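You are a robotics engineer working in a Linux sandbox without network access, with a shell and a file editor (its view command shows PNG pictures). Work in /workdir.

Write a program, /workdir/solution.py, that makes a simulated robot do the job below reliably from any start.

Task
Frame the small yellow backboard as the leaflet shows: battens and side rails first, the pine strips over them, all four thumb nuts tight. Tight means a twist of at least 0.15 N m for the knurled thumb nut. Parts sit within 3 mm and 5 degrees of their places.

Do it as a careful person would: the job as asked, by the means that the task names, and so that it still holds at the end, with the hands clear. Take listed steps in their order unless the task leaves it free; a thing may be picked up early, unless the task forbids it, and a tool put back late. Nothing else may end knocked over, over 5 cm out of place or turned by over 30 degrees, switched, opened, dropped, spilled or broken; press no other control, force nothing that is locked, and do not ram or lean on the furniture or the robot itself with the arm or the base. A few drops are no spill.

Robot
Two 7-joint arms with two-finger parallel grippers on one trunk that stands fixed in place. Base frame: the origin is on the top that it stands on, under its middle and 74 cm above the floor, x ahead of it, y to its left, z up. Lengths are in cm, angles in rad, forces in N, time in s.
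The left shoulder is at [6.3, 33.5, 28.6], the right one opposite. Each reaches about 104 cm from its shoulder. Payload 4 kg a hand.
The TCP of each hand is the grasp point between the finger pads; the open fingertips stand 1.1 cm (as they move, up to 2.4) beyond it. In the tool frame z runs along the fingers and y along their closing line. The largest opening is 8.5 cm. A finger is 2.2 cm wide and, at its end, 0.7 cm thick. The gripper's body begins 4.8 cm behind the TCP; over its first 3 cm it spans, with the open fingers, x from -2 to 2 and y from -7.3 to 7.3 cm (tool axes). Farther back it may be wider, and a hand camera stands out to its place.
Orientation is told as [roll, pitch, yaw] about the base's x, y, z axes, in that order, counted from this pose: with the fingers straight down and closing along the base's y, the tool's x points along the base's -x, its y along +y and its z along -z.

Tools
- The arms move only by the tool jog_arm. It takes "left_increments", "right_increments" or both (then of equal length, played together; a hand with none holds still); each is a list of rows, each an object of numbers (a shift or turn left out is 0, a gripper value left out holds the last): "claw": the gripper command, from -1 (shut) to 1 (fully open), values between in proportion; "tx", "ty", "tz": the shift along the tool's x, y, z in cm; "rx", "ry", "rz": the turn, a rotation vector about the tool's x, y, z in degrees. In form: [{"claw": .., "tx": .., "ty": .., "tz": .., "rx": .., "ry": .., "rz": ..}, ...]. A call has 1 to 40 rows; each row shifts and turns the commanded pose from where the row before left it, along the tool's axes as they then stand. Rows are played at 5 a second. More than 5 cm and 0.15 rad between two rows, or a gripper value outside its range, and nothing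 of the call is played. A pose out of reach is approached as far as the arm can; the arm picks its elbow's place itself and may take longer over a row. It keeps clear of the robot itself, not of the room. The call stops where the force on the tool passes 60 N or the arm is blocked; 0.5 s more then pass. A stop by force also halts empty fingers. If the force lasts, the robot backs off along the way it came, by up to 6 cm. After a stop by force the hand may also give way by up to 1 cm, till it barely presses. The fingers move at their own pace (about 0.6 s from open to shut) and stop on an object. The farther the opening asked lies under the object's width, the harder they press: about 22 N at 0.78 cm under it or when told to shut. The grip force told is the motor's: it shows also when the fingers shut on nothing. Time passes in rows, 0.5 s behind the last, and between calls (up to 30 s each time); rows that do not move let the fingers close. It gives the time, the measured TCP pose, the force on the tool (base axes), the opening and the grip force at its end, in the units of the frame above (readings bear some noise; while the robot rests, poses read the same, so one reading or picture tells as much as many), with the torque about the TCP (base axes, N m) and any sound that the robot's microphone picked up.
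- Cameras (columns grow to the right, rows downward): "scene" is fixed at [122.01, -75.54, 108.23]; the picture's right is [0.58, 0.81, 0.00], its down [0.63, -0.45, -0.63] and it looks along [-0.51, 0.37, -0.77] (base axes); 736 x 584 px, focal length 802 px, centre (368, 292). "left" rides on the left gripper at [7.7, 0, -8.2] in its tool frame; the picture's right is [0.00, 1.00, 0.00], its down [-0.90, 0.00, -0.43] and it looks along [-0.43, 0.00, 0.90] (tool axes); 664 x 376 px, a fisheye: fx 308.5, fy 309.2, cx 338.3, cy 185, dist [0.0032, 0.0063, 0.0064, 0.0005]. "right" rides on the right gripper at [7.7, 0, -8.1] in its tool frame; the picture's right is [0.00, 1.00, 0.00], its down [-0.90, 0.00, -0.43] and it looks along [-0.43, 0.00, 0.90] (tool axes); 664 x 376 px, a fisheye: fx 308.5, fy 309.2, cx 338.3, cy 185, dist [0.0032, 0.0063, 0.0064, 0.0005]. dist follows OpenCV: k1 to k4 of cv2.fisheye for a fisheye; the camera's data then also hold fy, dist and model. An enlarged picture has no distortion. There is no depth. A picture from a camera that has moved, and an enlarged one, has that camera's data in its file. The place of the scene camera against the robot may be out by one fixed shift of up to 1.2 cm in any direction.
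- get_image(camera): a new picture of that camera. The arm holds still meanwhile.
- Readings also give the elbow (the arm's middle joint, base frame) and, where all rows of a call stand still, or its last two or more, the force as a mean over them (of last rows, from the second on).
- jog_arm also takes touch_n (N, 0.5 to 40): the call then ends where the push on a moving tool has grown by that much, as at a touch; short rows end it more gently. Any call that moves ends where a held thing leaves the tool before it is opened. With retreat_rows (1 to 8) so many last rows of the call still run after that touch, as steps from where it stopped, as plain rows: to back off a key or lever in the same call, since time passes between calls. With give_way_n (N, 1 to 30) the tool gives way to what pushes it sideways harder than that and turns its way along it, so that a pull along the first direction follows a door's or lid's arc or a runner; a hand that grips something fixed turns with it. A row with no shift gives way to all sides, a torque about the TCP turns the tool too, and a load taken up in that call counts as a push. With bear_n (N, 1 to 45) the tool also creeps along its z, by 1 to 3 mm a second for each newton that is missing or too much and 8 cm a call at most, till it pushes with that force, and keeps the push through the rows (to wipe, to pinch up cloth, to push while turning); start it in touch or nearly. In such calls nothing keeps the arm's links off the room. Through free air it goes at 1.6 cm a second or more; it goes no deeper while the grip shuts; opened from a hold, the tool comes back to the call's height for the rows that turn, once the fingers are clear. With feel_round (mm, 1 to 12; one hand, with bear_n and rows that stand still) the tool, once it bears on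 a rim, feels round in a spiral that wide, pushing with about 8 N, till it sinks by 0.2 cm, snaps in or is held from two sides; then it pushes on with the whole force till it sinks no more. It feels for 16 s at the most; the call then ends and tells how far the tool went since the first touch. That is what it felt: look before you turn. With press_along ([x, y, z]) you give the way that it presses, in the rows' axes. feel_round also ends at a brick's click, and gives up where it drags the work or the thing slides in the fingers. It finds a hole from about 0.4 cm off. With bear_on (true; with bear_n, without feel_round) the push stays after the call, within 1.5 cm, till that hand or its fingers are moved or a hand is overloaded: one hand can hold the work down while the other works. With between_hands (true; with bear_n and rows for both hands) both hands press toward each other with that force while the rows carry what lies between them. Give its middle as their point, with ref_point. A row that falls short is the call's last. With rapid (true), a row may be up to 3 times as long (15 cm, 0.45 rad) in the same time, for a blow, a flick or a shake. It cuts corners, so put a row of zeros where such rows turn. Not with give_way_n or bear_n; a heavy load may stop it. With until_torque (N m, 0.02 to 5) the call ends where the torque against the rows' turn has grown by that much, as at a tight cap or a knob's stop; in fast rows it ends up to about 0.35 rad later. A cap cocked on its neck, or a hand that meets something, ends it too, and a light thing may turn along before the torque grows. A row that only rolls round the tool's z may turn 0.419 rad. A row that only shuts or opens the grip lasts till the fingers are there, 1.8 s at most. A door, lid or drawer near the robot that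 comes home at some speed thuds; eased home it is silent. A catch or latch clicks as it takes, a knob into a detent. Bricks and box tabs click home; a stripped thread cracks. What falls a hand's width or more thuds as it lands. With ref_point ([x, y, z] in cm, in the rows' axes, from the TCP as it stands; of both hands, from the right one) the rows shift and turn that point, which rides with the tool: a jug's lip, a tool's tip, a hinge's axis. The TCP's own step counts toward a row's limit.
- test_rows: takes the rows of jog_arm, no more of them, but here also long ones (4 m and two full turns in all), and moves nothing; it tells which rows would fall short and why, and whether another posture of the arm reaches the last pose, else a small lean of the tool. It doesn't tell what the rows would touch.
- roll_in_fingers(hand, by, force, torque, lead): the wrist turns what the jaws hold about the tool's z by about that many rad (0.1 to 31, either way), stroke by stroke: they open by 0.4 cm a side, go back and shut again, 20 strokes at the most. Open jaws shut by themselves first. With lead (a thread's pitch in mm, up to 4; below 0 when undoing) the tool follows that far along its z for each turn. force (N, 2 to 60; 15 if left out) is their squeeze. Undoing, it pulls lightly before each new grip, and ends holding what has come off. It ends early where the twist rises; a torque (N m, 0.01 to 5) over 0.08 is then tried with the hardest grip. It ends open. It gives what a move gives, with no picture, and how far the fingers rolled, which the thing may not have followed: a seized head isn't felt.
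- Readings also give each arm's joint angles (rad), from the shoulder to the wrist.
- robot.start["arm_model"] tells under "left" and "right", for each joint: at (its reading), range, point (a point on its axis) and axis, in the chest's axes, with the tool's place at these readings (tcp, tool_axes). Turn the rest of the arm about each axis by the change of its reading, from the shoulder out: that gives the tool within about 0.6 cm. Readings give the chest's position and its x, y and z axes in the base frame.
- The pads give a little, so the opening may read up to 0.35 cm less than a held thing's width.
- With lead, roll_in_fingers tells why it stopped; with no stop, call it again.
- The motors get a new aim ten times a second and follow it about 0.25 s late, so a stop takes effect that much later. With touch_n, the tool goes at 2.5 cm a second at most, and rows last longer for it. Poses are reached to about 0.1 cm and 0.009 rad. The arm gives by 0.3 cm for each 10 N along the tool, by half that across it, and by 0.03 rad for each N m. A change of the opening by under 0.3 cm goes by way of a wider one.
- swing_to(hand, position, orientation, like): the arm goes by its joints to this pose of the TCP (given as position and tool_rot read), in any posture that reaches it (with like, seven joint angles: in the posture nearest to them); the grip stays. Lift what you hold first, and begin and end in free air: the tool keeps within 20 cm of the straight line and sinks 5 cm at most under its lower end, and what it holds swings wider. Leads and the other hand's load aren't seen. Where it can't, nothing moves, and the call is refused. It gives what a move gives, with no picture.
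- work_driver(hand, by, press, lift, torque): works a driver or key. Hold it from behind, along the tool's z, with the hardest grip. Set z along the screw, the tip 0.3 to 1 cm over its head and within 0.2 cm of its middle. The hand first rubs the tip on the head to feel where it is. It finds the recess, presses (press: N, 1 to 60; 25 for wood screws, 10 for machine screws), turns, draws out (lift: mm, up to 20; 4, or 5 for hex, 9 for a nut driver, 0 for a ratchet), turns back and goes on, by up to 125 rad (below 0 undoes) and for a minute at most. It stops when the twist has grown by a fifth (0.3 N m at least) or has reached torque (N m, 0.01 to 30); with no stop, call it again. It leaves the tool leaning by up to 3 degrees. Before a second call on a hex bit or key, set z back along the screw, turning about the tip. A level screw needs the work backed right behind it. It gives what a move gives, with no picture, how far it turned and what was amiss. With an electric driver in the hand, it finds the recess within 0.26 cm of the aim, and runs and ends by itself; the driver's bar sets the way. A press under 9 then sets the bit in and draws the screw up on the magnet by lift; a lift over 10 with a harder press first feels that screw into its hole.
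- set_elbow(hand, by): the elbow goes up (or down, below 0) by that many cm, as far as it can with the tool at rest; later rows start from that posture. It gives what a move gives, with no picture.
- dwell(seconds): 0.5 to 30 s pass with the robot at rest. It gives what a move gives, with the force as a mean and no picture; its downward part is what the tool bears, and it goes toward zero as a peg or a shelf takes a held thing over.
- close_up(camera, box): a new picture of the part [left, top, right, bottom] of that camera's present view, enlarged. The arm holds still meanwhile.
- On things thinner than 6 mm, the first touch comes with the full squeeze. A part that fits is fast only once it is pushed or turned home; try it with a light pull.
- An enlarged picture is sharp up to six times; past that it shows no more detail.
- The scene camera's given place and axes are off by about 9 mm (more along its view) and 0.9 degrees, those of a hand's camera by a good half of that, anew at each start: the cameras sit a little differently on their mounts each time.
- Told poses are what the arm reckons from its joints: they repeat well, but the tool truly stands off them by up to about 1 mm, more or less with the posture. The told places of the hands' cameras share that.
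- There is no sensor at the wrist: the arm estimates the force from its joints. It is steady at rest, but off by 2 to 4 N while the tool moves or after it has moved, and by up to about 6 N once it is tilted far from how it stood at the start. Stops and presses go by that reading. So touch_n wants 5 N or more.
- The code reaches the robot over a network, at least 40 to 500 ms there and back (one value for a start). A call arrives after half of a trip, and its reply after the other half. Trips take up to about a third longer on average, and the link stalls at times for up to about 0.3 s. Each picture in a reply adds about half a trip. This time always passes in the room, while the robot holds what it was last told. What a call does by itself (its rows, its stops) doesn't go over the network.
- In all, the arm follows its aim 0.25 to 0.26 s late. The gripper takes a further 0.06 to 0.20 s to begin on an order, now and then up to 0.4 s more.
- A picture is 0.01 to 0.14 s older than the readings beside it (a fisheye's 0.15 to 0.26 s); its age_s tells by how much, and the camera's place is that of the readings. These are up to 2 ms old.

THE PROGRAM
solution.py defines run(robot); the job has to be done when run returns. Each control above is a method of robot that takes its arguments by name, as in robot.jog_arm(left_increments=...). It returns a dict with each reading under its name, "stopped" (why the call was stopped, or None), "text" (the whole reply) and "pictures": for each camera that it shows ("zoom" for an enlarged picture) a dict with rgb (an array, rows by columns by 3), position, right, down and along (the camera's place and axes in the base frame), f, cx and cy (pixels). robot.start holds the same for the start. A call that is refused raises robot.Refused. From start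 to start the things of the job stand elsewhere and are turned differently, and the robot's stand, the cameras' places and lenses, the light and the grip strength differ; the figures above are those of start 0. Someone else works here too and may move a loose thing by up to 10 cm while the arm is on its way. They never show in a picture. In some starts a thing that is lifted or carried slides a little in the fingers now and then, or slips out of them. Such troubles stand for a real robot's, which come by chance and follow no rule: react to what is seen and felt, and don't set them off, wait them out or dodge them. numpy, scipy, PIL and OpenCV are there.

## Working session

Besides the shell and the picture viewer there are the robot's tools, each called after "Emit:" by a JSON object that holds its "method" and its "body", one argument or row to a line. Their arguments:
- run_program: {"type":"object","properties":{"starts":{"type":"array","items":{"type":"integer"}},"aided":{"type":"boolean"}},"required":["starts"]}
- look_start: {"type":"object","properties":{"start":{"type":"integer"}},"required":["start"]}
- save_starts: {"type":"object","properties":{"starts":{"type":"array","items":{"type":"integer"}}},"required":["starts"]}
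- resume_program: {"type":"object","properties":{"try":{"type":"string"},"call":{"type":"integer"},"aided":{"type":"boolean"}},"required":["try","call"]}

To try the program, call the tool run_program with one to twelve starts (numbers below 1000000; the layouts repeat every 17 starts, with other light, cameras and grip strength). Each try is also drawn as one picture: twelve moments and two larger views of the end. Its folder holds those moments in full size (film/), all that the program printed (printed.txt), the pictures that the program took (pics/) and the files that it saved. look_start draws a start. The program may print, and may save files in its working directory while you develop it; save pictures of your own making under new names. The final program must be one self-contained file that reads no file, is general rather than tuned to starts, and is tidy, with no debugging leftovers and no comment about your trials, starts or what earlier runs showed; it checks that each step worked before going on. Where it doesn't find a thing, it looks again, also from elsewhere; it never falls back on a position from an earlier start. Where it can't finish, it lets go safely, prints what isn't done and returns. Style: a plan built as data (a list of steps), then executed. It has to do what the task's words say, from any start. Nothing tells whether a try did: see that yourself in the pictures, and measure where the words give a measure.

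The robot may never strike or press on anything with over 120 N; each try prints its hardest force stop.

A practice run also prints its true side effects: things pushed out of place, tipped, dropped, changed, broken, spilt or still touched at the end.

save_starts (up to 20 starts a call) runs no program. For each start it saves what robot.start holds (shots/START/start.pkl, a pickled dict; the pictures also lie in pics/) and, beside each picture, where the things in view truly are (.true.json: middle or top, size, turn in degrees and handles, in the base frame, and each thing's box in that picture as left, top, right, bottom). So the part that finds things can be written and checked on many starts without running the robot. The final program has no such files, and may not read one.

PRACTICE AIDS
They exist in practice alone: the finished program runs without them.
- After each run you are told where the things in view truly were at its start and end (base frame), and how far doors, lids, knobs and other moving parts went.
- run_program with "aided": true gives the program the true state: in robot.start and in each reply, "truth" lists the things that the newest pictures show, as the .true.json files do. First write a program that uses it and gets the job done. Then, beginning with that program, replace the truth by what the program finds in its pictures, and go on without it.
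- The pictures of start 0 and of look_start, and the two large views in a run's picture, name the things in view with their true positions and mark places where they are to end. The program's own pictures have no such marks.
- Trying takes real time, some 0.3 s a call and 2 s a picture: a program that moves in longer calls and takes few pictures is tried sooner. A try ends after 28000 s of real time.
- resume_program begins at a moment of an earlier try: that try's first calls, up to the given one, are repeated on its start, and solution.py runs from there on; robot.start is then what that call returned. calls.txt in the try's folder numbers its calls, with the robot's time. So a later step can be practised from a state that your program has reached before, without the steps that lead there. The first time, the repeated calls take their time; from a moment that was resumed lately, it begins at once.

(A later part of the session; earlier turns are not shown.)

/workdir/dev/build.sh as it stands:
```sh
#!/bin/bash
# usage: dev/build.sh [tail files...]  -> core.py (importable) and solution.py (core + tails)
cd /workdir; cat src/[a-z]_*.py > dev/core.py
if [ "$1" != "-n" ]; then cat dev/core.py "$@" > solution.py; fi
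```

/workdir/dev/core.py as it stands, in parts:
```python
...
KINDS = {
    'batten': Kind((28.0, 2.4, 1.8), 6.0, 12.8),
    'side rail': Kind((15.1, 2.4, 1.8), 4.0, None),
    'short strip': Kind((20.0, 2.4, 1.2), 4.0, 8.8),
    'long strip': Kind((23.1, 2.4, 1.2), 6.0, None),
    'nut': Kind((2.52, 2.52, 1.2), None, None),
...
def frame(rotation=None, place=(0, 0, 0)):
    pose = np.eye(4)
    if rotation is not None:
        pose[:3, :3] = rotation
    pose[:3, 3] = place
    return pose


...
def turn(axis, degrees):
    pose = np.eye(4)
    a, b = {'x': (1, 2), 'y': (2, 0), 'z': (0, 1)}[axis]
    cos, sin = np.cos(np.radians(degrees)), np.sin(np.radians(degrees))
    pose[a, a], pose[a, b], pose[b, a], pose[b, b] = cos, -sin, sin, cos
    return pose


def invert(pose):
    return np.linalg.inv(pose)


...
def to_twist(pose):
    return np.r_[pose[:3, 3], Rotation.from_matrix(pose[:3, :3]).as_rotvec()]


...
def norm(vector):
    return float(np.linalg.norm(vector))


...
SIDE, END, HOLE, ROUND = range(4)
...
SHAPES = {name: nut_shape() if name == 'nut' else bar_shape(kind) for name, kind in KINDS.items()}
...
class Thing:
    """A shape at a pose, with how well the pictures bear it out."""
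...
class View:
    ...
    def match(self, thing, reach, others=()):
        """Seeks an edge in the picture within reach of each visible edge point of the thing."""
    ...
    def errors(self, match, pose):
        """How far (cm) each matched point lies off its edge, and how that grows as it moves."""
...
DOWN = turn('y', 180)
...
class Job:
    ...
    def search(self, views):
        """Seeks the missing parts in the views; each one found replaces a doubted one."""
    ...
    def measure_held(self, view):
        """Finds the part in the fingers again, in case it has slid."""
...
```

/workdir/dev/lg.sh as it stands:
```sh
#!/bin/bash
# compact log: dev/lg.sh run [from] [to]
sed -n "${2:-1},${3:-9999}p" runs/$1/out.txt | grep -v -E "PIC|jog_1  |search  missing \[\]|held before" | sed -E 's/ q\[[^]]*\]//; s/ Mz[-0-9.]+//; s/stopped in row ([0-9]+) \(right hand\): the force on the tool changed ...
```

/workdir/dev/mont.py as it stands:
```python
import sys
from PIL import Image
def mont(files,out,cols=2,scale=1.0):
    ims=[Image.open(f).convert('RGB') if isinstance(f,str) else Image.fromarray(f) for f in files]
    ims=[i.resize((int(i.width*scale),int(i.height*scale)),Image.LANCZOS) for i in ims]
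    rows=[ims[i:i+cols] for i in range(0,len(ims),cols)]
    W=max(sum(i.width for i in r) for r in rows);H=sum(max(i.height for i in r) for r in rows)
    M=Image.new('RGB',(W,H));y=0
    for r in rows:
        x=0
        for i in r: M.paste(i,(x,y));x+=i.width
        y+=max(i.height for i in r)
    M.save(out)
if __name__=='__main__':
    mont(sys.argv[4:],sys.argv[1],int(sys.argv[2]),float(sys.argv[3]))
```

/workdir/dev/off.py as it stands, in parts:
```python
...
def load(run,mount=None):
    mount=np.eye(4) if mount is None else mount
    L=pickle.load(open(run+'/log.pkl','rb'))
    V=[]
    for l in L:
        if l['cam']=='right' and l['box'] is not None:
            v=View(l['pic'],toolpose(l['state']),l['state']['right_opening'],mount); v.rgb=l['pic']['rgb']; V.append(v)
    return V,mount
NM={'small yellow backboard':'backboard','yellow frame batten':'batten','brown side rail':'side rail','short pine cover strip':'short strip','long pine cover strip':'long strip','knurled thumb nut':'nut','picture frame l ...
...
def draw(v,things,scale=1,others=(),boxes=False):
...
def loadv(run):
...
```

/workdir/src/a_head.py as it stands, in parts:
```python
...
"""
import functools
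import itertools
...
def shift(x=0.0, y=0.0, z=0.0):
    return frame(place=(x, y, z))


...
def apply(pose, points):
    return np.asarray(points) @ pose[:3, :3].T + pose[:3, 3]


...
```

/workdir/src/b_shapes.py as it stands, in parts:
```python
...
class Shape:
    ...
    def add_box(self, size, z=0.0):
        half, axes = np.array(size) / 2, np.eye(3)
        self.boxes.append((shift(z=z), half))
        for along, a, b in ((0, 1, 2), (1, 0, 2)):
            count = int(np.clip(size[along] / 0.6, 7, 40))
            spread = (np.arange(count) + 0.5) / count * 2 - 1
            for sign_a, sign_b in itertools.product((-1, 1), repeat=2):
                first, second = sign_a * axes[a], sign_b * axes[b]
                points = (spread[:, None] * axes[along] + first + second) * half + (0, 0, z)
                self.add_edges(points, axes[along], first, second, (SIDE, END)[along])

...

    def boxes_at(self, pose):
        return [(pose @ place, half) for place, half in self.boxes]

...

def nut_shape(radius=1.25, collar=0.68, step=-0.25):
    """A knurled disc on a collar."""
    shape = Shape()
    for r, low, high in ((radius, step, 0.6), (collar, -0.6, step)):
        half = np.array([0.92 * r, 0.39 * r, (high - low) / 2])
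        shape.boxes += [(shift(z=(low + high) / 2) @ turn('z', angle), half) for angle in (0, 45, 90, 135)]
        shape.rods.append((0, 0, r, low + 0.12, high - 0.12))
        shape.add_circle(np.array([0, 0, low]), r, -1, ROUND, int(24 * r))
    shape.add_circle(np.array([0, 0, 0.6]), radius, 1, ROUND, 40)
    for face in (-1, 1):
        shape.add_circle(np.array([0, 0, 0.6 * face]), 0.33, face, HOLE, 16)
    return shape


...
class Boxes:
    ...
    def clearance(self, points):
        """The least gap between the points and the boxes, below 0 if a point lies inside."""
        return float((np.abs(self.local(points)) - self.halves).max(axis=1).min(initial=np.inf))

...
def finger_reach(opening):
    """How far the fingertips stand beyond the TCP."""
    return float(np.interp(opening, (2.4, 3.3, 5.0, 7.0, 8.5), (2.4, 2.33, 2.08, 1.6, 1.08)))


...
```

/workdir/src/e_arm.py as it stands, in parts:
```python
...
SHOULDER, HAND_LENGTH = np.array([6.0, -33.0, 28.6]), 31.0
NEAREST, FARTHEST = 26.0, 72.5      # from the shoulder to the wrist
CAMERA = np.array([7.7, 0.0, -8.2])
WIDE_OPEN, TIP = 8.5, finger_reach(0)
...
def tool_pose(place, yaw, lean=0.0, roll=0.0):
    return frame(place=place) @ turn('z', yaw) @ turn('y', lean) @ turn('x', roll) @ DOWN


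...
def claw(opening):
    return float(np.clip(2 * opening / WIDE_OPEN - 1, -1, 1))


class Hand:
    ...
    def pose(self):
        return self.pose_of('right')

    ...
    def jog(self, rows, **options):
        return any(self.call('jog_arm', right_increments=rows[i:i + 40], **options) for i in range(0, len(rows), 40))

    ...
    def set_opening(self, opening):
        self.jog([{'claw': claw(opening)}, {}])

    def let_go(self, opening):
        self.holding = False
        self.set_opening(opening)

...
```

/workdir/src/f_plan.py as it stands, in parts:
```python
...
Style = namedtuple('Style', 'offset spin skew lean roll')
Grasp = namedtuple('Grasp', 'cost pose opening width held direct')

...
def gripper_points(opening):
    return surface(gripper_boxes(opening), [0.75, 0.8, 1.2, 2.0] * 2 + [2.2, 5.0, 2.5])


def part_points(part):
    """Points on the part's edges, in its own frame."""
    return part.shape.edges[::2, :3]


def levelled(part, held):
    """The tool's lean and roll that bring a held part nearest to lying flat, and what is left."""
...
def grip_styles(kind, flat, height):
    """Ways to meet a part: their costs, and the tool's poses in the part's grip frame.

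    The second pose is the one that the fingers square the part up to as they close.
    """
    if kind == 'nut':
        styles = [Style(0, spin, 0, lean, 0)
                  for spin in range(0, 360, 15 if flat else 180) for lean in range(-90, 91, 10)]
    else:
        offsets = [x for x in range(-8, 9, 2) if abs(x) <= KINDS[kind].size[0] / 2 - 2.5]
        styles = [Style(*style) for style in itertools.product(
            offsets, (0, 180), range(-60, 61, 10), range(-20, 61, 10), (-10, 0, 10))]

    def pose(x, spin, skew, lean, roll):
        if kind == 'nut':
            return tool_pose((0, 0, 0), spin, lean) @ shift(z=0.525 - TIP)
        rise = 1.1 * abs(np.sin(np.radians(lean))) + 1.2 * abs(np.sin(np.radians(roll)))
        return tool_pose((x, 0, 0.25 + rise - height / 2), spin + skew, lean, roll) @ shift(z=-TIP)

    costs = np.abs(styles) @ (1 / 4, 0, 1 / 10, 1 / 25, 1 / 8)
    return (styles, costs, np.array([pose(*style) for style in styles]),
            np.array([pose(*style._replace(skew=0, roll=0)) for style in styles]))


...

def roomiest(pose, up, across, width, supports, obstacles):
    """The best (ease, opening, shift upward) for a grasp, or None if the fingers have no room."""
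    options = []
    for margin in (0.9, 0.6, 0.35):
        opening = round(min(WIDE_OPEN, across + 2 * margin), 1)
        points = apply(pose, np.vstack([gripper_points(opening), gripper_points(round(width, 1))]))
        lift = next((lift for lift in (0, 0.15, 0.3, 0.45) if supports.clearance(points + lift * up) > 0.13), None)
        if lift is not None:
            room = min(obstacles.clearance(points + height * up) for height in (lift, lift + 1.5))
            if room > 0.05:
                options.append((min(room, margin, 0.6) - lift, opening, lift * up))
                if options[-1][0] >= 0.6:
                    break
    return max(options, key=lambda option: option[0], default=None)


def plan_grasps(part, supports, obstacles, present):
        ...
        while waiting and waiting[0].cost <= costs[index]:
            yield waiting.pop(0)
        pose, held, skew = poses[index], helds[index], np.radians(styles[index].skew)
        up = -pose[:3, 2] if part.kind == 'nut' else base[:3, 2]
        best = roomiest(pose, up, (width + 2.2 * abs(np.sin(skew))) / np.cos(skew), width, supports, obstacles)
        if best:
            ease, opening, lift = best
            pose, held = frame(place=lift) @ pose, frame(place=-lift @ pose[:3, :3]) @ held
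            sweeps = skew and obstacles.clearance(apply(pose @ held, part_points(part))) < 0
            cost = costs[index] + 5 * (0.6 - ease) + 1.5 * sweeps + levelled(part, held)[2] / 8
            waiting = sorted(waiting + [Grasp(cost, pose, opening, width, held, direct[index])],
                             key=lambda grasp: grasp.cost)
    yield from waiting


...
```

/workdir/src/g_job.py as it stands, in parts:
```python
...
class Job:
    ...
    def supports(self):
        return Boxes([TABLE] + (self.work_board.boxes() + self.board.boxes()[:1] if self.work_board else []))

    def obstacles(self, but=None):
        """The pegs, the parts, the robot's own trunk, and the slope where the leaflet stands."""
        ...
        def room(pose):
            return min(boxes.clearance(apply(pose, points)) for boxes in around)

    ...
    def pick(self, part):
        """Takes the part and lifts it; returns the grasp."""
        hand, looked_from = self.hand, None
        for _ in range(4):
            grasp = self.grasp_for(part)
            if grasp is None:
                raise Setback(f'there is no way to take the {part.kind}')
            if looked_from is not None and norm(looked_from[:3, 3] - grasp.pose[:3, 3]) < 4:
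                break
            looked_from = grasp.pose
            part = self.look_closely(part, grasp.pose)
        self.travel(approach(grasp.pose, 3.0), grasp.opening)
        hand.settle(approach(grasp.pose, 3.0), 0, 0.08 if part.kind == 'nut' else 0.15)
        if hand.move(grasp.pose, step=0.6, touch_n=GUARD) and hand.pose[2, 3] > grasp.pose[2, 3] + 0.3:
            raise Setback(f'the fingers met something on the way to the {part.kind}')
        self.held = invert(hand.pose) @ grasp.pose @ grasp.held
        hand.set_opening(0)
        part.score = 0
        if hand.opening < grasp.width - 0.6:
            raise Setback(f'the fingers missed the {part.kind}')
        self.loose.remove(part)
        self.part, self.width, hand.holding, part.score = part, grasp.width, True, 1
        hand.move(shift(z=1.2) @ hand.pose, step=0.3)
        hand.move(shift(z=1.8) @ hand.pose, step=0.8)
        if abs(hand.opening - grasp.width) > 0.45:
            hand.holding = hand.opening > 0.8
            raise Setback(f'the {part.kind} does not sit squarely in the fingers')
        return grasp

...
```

View /workdir/pics/a.png

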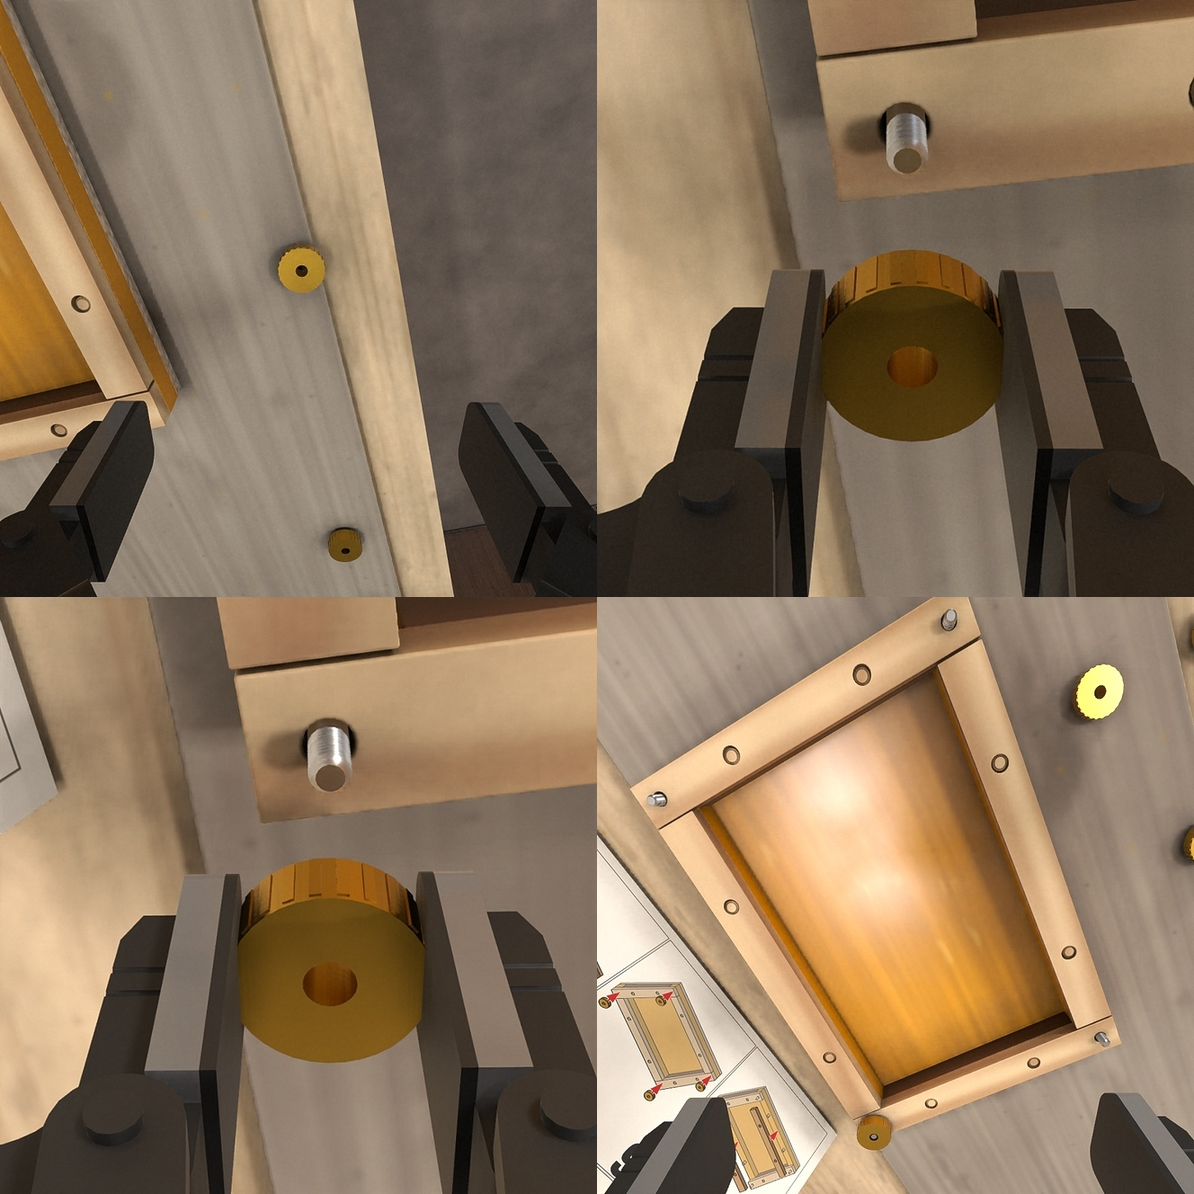

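```bash
cd /workdir; cat > dev/t5.py <<'EOF'
# re-run the in-hand measurement on logged pictures
import sys,re; sys.path.insert(0,'/workdir/dev')
from off import *
def cases(runs):
    for r in runs:
        V=loadv(r); L=open(f'/workdir/runs/{r}/out.txt').read().split('\n'); kind=None
        for i,l in enumerate(L):
            m=re.match(r"=== STEP \d+ Step\(kind='([a-z ]+)'",l)
            if m: kind=m.group(1); first=True
            m=re.search(r'PIC (\d+)',l)
            if m: pic=int(m.group(1))
            if l.startswith(' grasp ') and 'direct=True' in l: g=l; first=True
            if l.startswith(' held before') and first and L[i+1].startswith(' held ['):
                first=False
                p=eval(l[13:]); rot=eval(re.search(r'rot(\[.*?\])',L[i+1]).group(1))
                held=frame(place=p)@turn('y',round(rot[1]/10)*10 if kind!='nut' else 0)@DOWN
                yield r,pic,kind,V[pic],held
if __name__=='__main__':
    R={}
    for r,pic,kind,v,held in cases(sys.argv[1:]):
        job=Job.__new__(Job); job.hand=type('H',(),dict(pose=v.tool))(); job.part=Thing(kind,SHAPES[kind],None); job.held=held
        try: t=job.measure_held(v)
        except Setback as e: print(r,pic,e); continue
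        d=to_twist(invert(held)@job.held); dp=job.held[:3,3]-held[:3,3]
        R.setdefault(kind,[]).append(f'{r[-2:]}/{pic}:{dp[0]:+.2f},{dp[1]:+.2f},{dp[2]:+.2f} p{np.degrees(d[4]):+.1f} s{t.score:.2f}')
    for k,l in R.items(): print(k,' | '.join(l))
EOF
dev/build.sh -n; python3 dev/t5.py 011_start{35,36,40,47}
python3 - <<'EOF'
import sys; sys.path.insert(0,'dev')
from t5 import *
ims=[]
for r,pic,kind,v,held in cases(['011_start40','011_start47']):
    if (r[-2:],pic) in (('40',17),('40',27),('47',36)):
        t=Thing(kind,SHAPES[kind],v.tool@held); im=draw(v,[t],2)
        ims.append(im[280:1328,450:900] if kind!='nut' else im[450:1100,350:1000][::1,::1])
mont(ims,'pics/a.png',3,0.8)
EOF
```

```text
batten 35/16:-0.00,-0.01,+0.08 p-0.2 s0.87 | 35/19:+0.02,-0.05,+0.04 p-0.3 s0.83 | 36/8:-0.04,+0.01,+0.09 p+0.3 s0.80 | 36/11:+0.14,+0.02,-0.09 p+0.8 s0.89 | 40/8:+0.05,-0.04,+0.40 p+0.5 s0.77 | 40/11:+0.00,+0.02,+0.11 p+0.5 s0.85 | 47/8:-0.07,-0.05,-0.00 p-0.6 s0.84 | 47/12:-0.01,-0.00,+0.05 p-0.3 s0.82
side rail 35/22:-0.02,-0.00,+0.03 p-0.4 s0.94 | 35/25:+0.07,-0.02,+0.04 p-0.1 s0.97 | 36/14:+0.09,-0.05,-0.03 p+0.1 s0.95 | 36/17:+0.08,-0.04,+0.00 p+0.2 s0.92 | 40/14:+0.12,+0.10,+0.08 p+0.9 s0.75 | 40/17:+0.15,-0.09,-0.20 p+1.5 s0.67 | 40/27:+0.14,-0.07,+0.11 p-0.0 s0.83 | 47/15:+0.11,+0.03,-0.03 p-0.4 s0.94 | 47/18:+0.00,-0.10,-0.01 p-0.2 s0.95
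short strip 35/28:-0.03,-0.02,+0.03 p-0.0 s0.97 | 35/32:-0.03,+0.01,+0.25 p-0.2 s0.96 | 36/28:+0.11,-0.10,-0.00 p+0.0 s0.94 | 36/32:-0.02,+0.02,+0.07 p-0.2 s0.94 | 40/30:+0.07,+0.02,+0.03 p-1.3 s0.94 | 40/34:+0.06,-0.02,-0.03 p-0.1 s0.93 | 47/21:+0.04,+0.01,+0.07 p-0.7 s0.97 | 47/25:+0.06,+0.02,+0.02 p-0.6 s0.95
long strip 35/35:+0.02,-0.04,-0.02 p-0.1 s0.95 | 35/39:+0.01,-0.00,-0.03 p+0.1 s0.99 | 40/37:+0.02,+0.03,-0.04 p-0.3 s0.89 | 47/29:-0.00,-0.00,-0.02 p-0.1 s0.95 | 47/33:+0.04,+0.07,+0.09 p+0.2 s0.99
nut 35/42:+0.14,-0.00,-0.09 p+0.6 s0.95 | 35/52:+0.14,-0.00,-0.09 p+0.4 s0.94 | 35/63:+0.09,-0.04,-0.08 p-0.0 s0.93 | 47/36:+0.12,+0.01,-0.12 p+0.3 s0.94
```

View /workdir/pics/a.png

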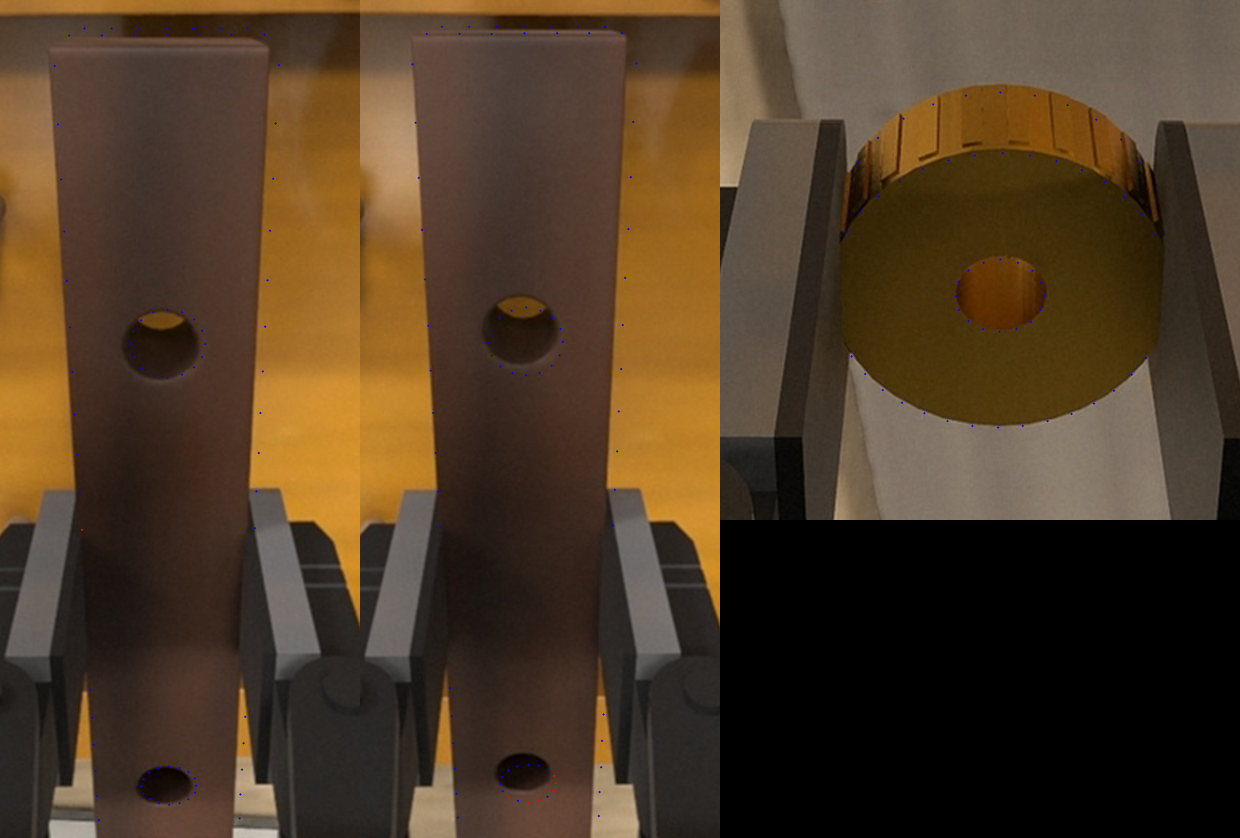

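```bash
cd /workdir; python3 - <<'EOF'
import sys; sys.path.insert(0,'dev')
from t5 import *
ims=[]
for r,pic,kind,v,held in cases(['011_start35','011_start36','011_start40','011_start47']):
    job=Job.__new__(Job); job.hand=type('H',(),dict(pose=v.tool))(); job.part=Thing(kind,SHAPES[kind],None); job.held=held
    t=job.measure_held(v); m=v.match(t,0.15); e,sl,seen=v.errors(m,t.pose)
    own=sl@(invert(v.pose)@t.pose)[:3,:3]
    out=[]
    def sol(mask,cols):
        if mask.sum()<4: return None
        A=cols[mask]*np.sqrt(m.weights[mask])[:,None]; return np.linalg.lstsq(A,-e[mask]*np.sqrt(m.weights[mask]),rcond=None)[0].round(2)
    P=m.points
    if kind=='nut':
        for z,lab in((.6,'top'),(-.25,'low')):
            k=(m.sorts==ROUND)&(abs(P[:,2]-z)<.01); rad=(own[:,:2]*P[:,:2]).sum(1)/np.linalg.norm(P[:,:2],axis=1)
            out.append((lab,sol(k,np.c_[rad])))
        k=m.sorts==HOLE; out.append(('hole',sol(k,np.c_[own[:,0],rad])))
    elif kind!='batten':
        for x in sorted(set(np.round(P[m.sorts==HOLE][:,0]/2)*2)):
            pass
        K=KINDS[kind]
        for hx in [s*x for x in (K.dowel_holes,K.stud_holes) if x for s in (-1,1)]:
            k=(m.sorts==HOLE)&(abs(P[:,0]-hx)<.6); d=P[:,:2]-(hx,0); rad=(own[:,:2]*d).sum(1)/(np.linalg.norm(d,axis=1)+1e-9)
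            if k.sum()>6: out.append((hx,sol(k,np.c_[own[:,0],rad])))
        for z in(-1,1):
            k=(m.sorts==END)&(P[:,2]*z>0)
            if k.sum()>3: out.append((f'end{z}',P[k][0,0].round(1),sol(k,np.c_[own[:,0]])))
        out.append(('w',sol(m.sorts==SIDE,np.c_[own[:,1]*np.sign(P[:,1])])))
    if out: print(kind[:5],r[-2:],pic,' '.join(' '.join(str(a) for a in o) for o in out))
    if (r[-2:],pic) in (('40',17),('40',27),('35',25)): ims.append(draw(v,[t],2)[280:1328,450:900])
mont(ims,'pics/a.png',3,0.9)
EOF
```

```text
side  35 22 -4.0 [-0.01 -0.01] 4.0 [0.01 0.  ] end-1 -7.6 [-0.] end1 -7.6 [0.02] w [0.01]
side  35 25 -4.0 [-0.01  0.01] 4.0 [-0. -0.] end1 -7.6 [0.] w [0.]
short 35 28 -4.0 [0. 0.] 4.0 [0. 0.] -8.8 [-0.01  0.01] w [-0.01]
short 35 32 -4.0 [0. 0.] 4.0 [-0.  0.] -8.8 [-0.01  0.01] w [-0.01]
long  35 35 -6.0 [0. 0.] 6.0 [-0.01 -0.01] w [0.]
long  35 39 -6.0 [-0.  0.] 6.0 [ 0. -0.] w [-0.]
nut 35 42 top [0.] low [0.] hole [ 0.01 -0.  ]
nut 35 52 top [0.01] low [0.] hole [0.01 0.  ]
nut 35 63 top [0.] low [0.01] hole [0. 0.]
side  36 14 -4.0 [-0.    0.01] 4.0 [ 0.   -0.01] end1 -7.6 [-0.] w [-0.]
side  36 17 -4.0 [0.02 0.01] 4.0 [ 0.   -0.01] end1 -7.6 [-0.01] w [-0.01]
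short 36 28 -4.0 [ 0. -0.] 4.0 [-0.01 -0.01] -8.8 [-0.01  0.01] w [-0.]
short 36 32 -4.0 [ 0. -0.] 4.0 [ 0.01 -0.01] -8.8 [-0.01  0.01] w [-0.01]
side  40 14 -4.0 [0.01 0.  ] 4.0 [ 0.01 -0.01] end-1 -7.6 [0.08] end1 -7.6 [0.01] w [-0.02]
side  40 17 -4.0 [ 0.03 -0.01] 4.0 [ 0.   -0.01] end-1 -7.6 [-0.] end1 -7.6 [-0.09] w [-0.05]
side  40 27 -4.0 [0.03 0.  ] 4.0 [ 0.   -0.01] end-1 -7.6 [-0.] end1 -7.6 [-0.05] w [-0.03]
short 40 30 -4.0 [-0. -0.] 4.0 [ 0. -0.] w [-0.]
short 40 34 -4.0 [ 0. -0.] 4.0 [-0.   -0.01] -8.8 [-0.01  0.01] w [-0.01]
long  40 37 -6.0 [-0.   -0.01] 6.0 [-0.   -0.02] w [0.01]
side  47 15 -4.0 [-0.01  0.02] 4.0 [0. 0.] end1 -7.6 [-0.01] w [0.]
side  47 18 -4.0 [-0.02  0.01] 4.0 [0.02 0.  ] end-1 -7.6 [-0.01] end1 -7.6 [0.01] w [0.]
short 47 21 -4.0 [-0.    0.01] 4.0 [0. 0.] w [0.]
short 47 25 -4.0 [0.01 0.  ] 4.0 [-0.  0.] -8.8 [-0.01  0.01] w [-0.01]
long  47 29 -6.0 [-0.    0.01] 6.0 [ 0. -0.] w [0.]
long  47 33 -6.0 [-0.    0.01] 6.0 [-0. -0.] w [0.]
nut 47 36 top [0.01] low [0.01] hole [0. 0.]
```

View /workdir/pics/a.png

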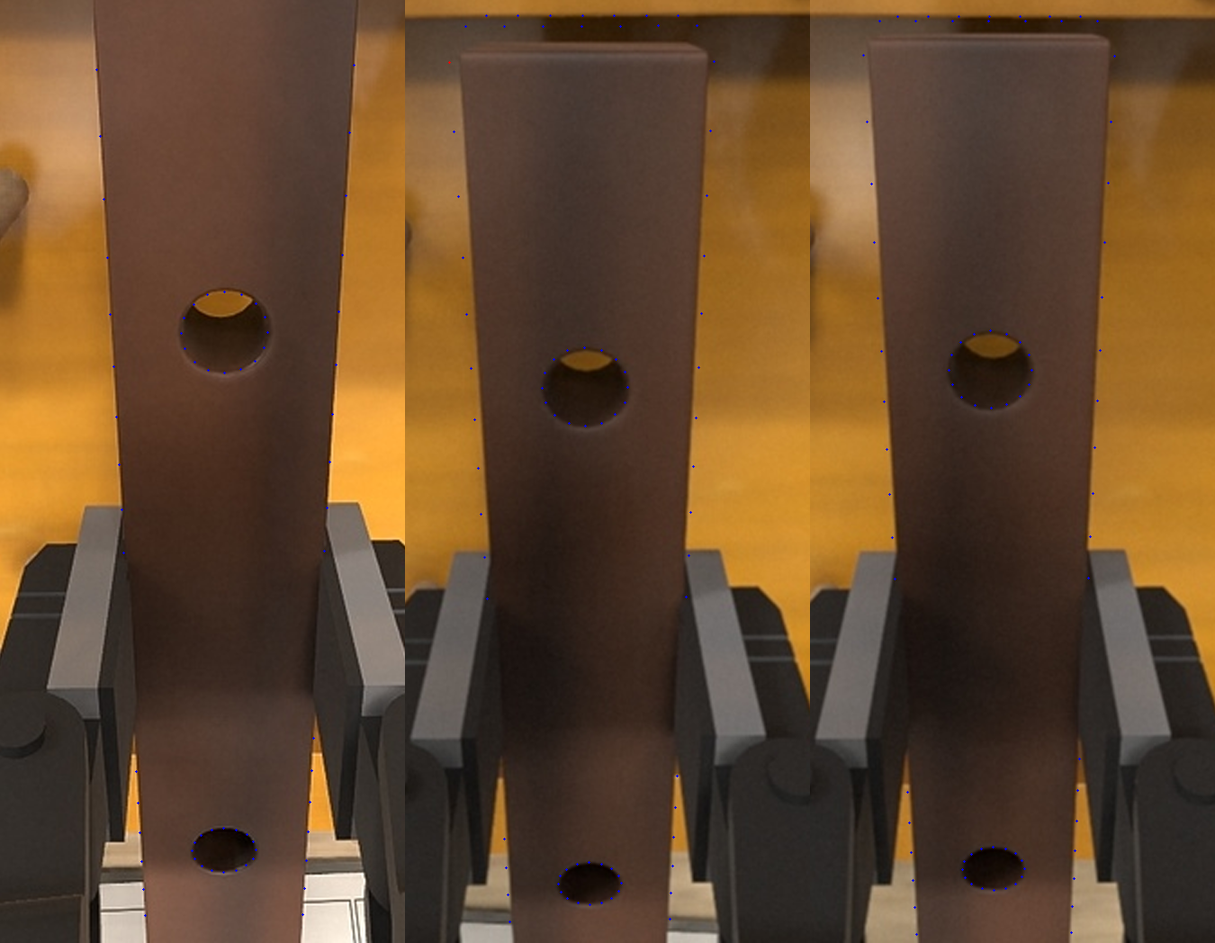

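```bash
cd /workdir
python3 - <<'EOF'
import re
def sub(f,a,b,n=1):
    s=open(f).read(); assert a in s,(f,a); open(f,'w').write(s.replace(a,b,n))
B='src/b_shapes.py'
sub(B,"for along, a, b in ((0, 1, 2), (1, 0, 2)):\n            count = int(np.clip(size[along] / 0.6, 7, 40))","for along, a, b in ((0, 1, 2), (1, 0, 2), (2, 0, 1)):\n            count = int(np.clip(size[along] / 0.6, (7, 7, 4)[along], 40))")
sub(B,"(SIDE, END)[along])","END if along else SIDE)")
sub(B,"def nut_shape(radius=1.25,","def nut_shape(radius=1.265,")
sub(B,"    def boxes_at(self, pose):","""    def without(self, sort):
        shape = copy.copy(self)
        shape.edges = self.edges[self.edges[:, 12] != sort]
        return shape

    def boxes_at(self, pose):""")
sub('src/a_head.py',"import functools","import copy\nimport functools")
F='src/f_plan.py'
sub(F,"Grasp = namedtuple('Grasp', 'cost pose opening width held direct')","Grasp = namedtuple('Grasp', 'cost pose opening retreat width held direct')")
sub(F,"""        styles = [Style(*style) for style in itertools.product(
            offsets, (0, 180), range(-60, 61, 10), range(-20, 61, 10), (-10, 0, 10))]
""","""        styles = [Style(*style) for style in itertools.product(
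            offsets, (0, 180), range(-65, 66, 5), range(-20, 61, 10), (-10, 0, 10))]
        styles = [style for style in styles if style.roll == 0 or abs(style.skew) <= 10]
""")
sub(F,"""        rise = 1.1 * abs(np.sin(np.radians(lean))) + 1.2 * abs(np.sin(np.radians(roll)))
        return tool_pose((x, 0, 0.25 + rise - height / 2), spin + skew, lean, roll) @ shift(z=-TIP)
""","""        sine = np.sin(np.radians(lean))
        rise = 1.1 * abs(sine) + 1.2 * abs(np.sin(np.radians(roll))) + (0.15 if skew else 0.25)
        ahead = turn('z', spin + skew)[:3, 0] * -1.4 * sine * abs(sine)
        return tool_pose(ahead + (x, 0, rise - height / 2), spin + skew, lean, roll) @ shift(z=-TIP)
""")
sub(F,"""    return (styles, costs, np.array([pose(*style) for style in styles]),
            np.array([pose(*style._replace(skew=0, roll=0)) for style in styles]))""","""    poses = np.array([pose(*style) for style in styles])
    return styles, costs, poses, np.array([pose(*style._replace(skew=0, roll=0)) for style in styles])""")
sub(F,'''def roomiest(pose, up, across, width, supports, obstacles):
    """The best (ease, opening, shift upward) for a grasp, or None if the fingers have no room."""
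    options = []
    for margin in (0.9, 0.6, 0.35):
        opening = round(min(WIDE_OPEN, across + 2 * margin), 1)
        points = apply(pose, np.vstack([gripper_points(opening), gripper_points(round(width, 1))]))
''','''def retreat(opening):
    """How far the hand draws back as the fingers shut from a wide opening and grow longer."""
    return TIP - finger_reach(opening) if opening > 4.5 else 0.0


def roomiest(pose, up, across, width, supports, obstacles):
    """The best (ease, opening, shift upward) for a grasp, or None if the fingers have no room."""
    options = []
    for margin in (0.9, 0.6, 0.35):
        opening = round(min(WIDE_OPEN, across + 2 * margin), 1)
        points = apply(pose, np.vstack([gripper_points(opening) + (0, 0, retreat(opening)),
                                        gripper_points(round(width, 1))]))
''')
sub(F,"""            sweeps = skew and obstacles.clearance(apply(pose @ held, part_points(part))) < 0
            cost = costs[index] + 5 * (0.6 - ease) + 1.5 * sweeps + levelled(part, held)[2] / 8
            waiting = sorted(waiting + [Grasp(cost, pose, opening, width, held, direct[index])],
                             key=lambda grasp: grasp.cost)""","""            swung = apply(pose @ held, part_points(part))
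            sweeps = skew and min(obstacles.clearance(swung), supports.clearance(swung + (0, 0, 0.4))) < 0
            cost = costs[index] + 5 * (0.6 - ease) + 1.5 * sweeps + levelled(part, held)[2] / 8
            grasp = Grasp(cost, pose @ shift(z=retreat(opening)), opening, retreat(opening), width, held, direct[index])
            waiting = sorted(waiting + [grasp], key=lambda grasp: grasp.cost)""")
E='src/e_arm.py'
sub(E,"NEAREST, FARTHEST = 26.0, 72.5 ","NEAREST, FARTHEST = 26.0, 72.8 ")
sub(E,"    def let_go(self, opening):",'''    def pinch(self, drawing_back):
        """Shuts the fingers; drawing back meanwhile keeps their tips from going deeper."""
        rows = []
        if drawing_back:
            openings = np.linspace(self.opening, 2.9, int((self.opening - 2.9) / 0.45) + 1)
            steps = -np.diff([finger_reach(opening) for opening in openings], append=TIP)
            rows = [{'claw': claw(opening), 'tz': float(step)} for opening, step in zip(openings, steps)]
        self.jog(rows + [{'claw': -1.0}, {}])

    def let_go(self, opening):''')
G='src/g_job.py'
sub(G,"""        self.held = invert(hand.pose) @ grasp.pose @ grasp.held
        hand.set_opening(0)
""","""        self.held = invert(hand.pose) @ grasp.pose @ grasp.held
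        hand.pinch(grasp.retreat)
""")
EOF
cat dev/t4.py; dev/build.sh -n;  python3 dev/t5.py 011_start{35,47} | tail -1
```

```text
from off import *
class R: start={}
for s in [int(a) for a in sys.argv[1:]] or range(17):
    T=truth(s); j=Job(R()); 
    for k,c,y,t in T:
        if k=='backboard': j.board=Thing(k,BACKBOARD,shift(*c[:2],1.8)@turn('z',y),1)
        elif k=='work': j.work_board=Thing(k,WORK_BOARD,shift(*c[:2],.9)@turn('z',y),1)
    for k,c,y,t in T:
        if k in SHAPES:
            opts=[frame(place=c)@turn('z',y)@turn('x',t),frame(place=c)@turn('z',y)@turn('x',-t)] if k!='nut' else [frame(place=c)@turn('z',a)@turn('x',t) for a in (0,-90)]
            if 0<t<10 and k!='nut': opts=[frame(place=c)@turn('z',y)@turn('y',a)@turn('x',b) for a in np.arange(-t,t+.1,.5) for b in (-1,1)*np.array(np.sqrt(t*t-a*a))]
            P=max(opts,key=lambda P:j.supports().clearance(apply(P,SHAPES[k].edges[:,:3])))
            j.loose.append(Thing(k,SHAPES[k],P,1))
    now=tool_pose((52,-20,25),150); o=f'L{s}'; t0=time.time()
    for st in PLAN:
        j.hand.readings={'right_position':now[:3,3],'right_tool_rot':[0,0,2.6]}
        p=j.choose(st)
        if p is None: o+=f' [{st.kind} NONE]'; continue
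        g=next(plan_grasps(p,j.supports(),j.obstacles(p),now)); j.loose.remove(p)
        q=posture(g.pose)[0]
        if not g.direct:
            L=next(plan_landings(p,g.held,g.width,j.work_board,j.obstacles(),g.pose),None)
            sk=(heading(g.pose@g.held)-heading(p.pose)+90)%180-90
            o+=f' {p.kind[:2]}({p.place[0]:.0f} c{g.cost:.1f} x{norm(g.held[:2,3]):.0f} y{q[3]+q[1]:.0f} l{q[4]:.0f} r{q[5]:.0f} sk{sk:.0f} o{g.opening}>'+('None' if L is None else '%.0f,%.0f'%tuple((L@g.held)[:2,3]))+')'
        elif g.cost>1: o+=f' {p.kind[:2]}(D c{g.cost:.1f} o{g.opening})'
        j.board.shape=j.board.shape.joined(p.shape,slot(st))
    print(o,'%.0fs'%(time.time()-t0),flush=True)
nut 35/42:+0.08,+0.00,-0.01 p+0.9 s0.95 | 35/52:+0.07,-0.00,-0.01 p+0.6 s0.94 | 35/63:+0.04,-0.03,-0.00 p+0.3 s0.94 | 47/36:+0.05,+0.01,-0.02 p+0.5 s0.93
```

```bash
cd /workdir; grep -hE "roll|bear_n': 5" runs/011_start47/out.txt runs/011_start35/out.txt | head -8 | sed -E "s/\{.*\}//; s/F\[.*q/q/" | cut -c1-120; python3 - <<'EOF'
import sys; sys.path.insert(0,'dev')
from off import *
s=pickle.load(open('shots/2/start.pkl','rb'))
print(np.round(s['arm_model']['right']['range'],2).tolist())
for L in range(17):
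    t=json.load(open(f'/workdir/shots/{L}/pics/000_scene.true.json'))['things']
    o=f'L{L}'
    for x in t:
        if NM[x['name']] in('leaf','backboard','work'): o+=f" {NM[x['name']]} {x['centre'][:2]} y{x['yaw']:.0f}"+(f" {x['size']}" if NM[x['name']]=='leaf' else '')
    print(o)
EOF
```

```text
   #295 jog_5  [39.74,-3.79,8.08] yaw172.4 l-0.7 r0.3 d46 q[0.8,0.6,0.2,1.8,-0.2,0.7,-0.7] t518/783 
   #296 roll  [39.69,-3.89,7.87] yaw12.0 l0.1 r0.4 d46 q[1.2,0.7,0.8,1.8,-0.7,0.9,-3.] t580/953 fingers rolled: 15.359 |
   #297 roll  [39.62,-3.83,7.81] yaw11.4 l-0.5 r0.7 d45 q[1.2,0.7,0.8,1.9,-0.7,0.9,-3.] t650/1149 fingers rolled: 15.708
   #298 roll  [39.62,-3.86,7.68] yaw174.5 l-0.3 r-0.4 d46 que asked for
   #284 jog_5  [38.75,-3.98,8.21] yaw173.4 l-1.1 r-0.6 d45 q[1.1,0.7,0.6,1.9,-0.6,0.8,-0.3] t490/809 
   #285 roll  [38.73,-3.75,8.] yaw2.7 l0.6 r0.9 d45 q[1.3,0.8,1.,1.9,-0.8,0.9,-3.1] t550/1004 fingers rolled: 15.533 | s
   #286 roll  [38.69,-3.63,7.82] yaw12.3 l-0.1 r1.0 d45 q[1.3,0.7,0.8,1.9,-0.7,0.9,-3.] t620/1205 fingers rolled: 15.533
   #287 roll  [38.71,-3.6,7.73] yaw153.3 l-0.9 r-0.9 d45 que asked for
[[-3.05, 3.05], [-2.2, 2.2], [-3.05, 3.05], [0.03, 2.53], [-3.05, 3.05], [-2.04, 2.04], [-3.05, 3.05]]
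L0 backboard [53.8, -12.8] y-3 leaf [53.7, 13.7] y-5 [42.0, 19.3, 26.5] work [52.0, -17.0] y0
L1 backboard [52.0, -12.5] y0 leaf [57.0, 12.2] y3 [42.0, 19.3, 26.5] work [52.0, -17.0] y0
L2 backboard [52.0, -12.5] y0 leaf [58.5, 14.6] y5 [42.0, 19.3, 26.5] work [52.0, -17.0] y0
L3 backboard [52.0, -12.5] y0 leaf [44.5, 16.3] y-1 [42.0, 19.3, 26.5] work [52.0, -17.0] y0
L4 backboard [52.0, -12.5] y0 leaf [44.1, 15.4] y8 [42.0, 19.3, 26.5] work [52.0, -17.0] y0
L5 backboard [52.0, -12.5] y0 leaf [55.0, 13.8] y-3 [42.0, 19.3, 26.5] work [52.0, -17.0] y0
L6 backboard [52.0, -12.5] y0 leaf [58.9, 14.4] y-6 [42.0, 19.3, 26.5] work [52.0, -17.0] y0
L7 backboard [52.0, -12.5] y0 leaf [57.4, 15.7] y-11 [42.0, 19.3, 26.5] work [52.0, -17.0] y0
L8 backboard [52.0, -12.5] y0 leaf [51.3, 16.5] y6 [42.0, 19.3, 26.5] work [52.0, -17.0] y0
L9 backboard [52.0, -12.5] y0 leaf [44.9, 13.1] y1 [42.0, 19.3, 26.5] work [52.0, -17.0] y0
L10 backboard [52.0, -12.5] y0 leaf [52.1, 13.8] y-5 [42.0, 19.3, 26.5] work [52.0, -17.0] y0
L11 backboard [52.1, -14.8] y-179 leaf [50.5, 16.3] y-2 [42.0, 19.3, 26.5] work [52.0, -17.0] y0
L12 backboard [55.7, -14.1] y-92 leaf [54.5, 16.7] y14 [42.0, 19.3, 26.5] work [52.0, -17.0] y0
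L13 backboard [52.0, -12.5] y0 leaf [42.2, 14.3] y-3 [42.0, 19.3, 26.5] work [52.0, -17.0] y0
L14 backboard [53.5, -13.1] y0 leaf [60.9, 14.6] y-7 [42.0, 19.3, 26.5] work [53.5, -17.6] y0
L15 backboard [52.9, -12.5] y2 leaf [60.8, 12.7] y0 [42.0, 19.3, 26.5] work [53.0, -17.0] y2
L16 backboard [52.0, -12.5] y0 leaf [58.7, 15.4] y-11 [42.0, 19.3, 26.5] work [52.0, -17.0] y0
```

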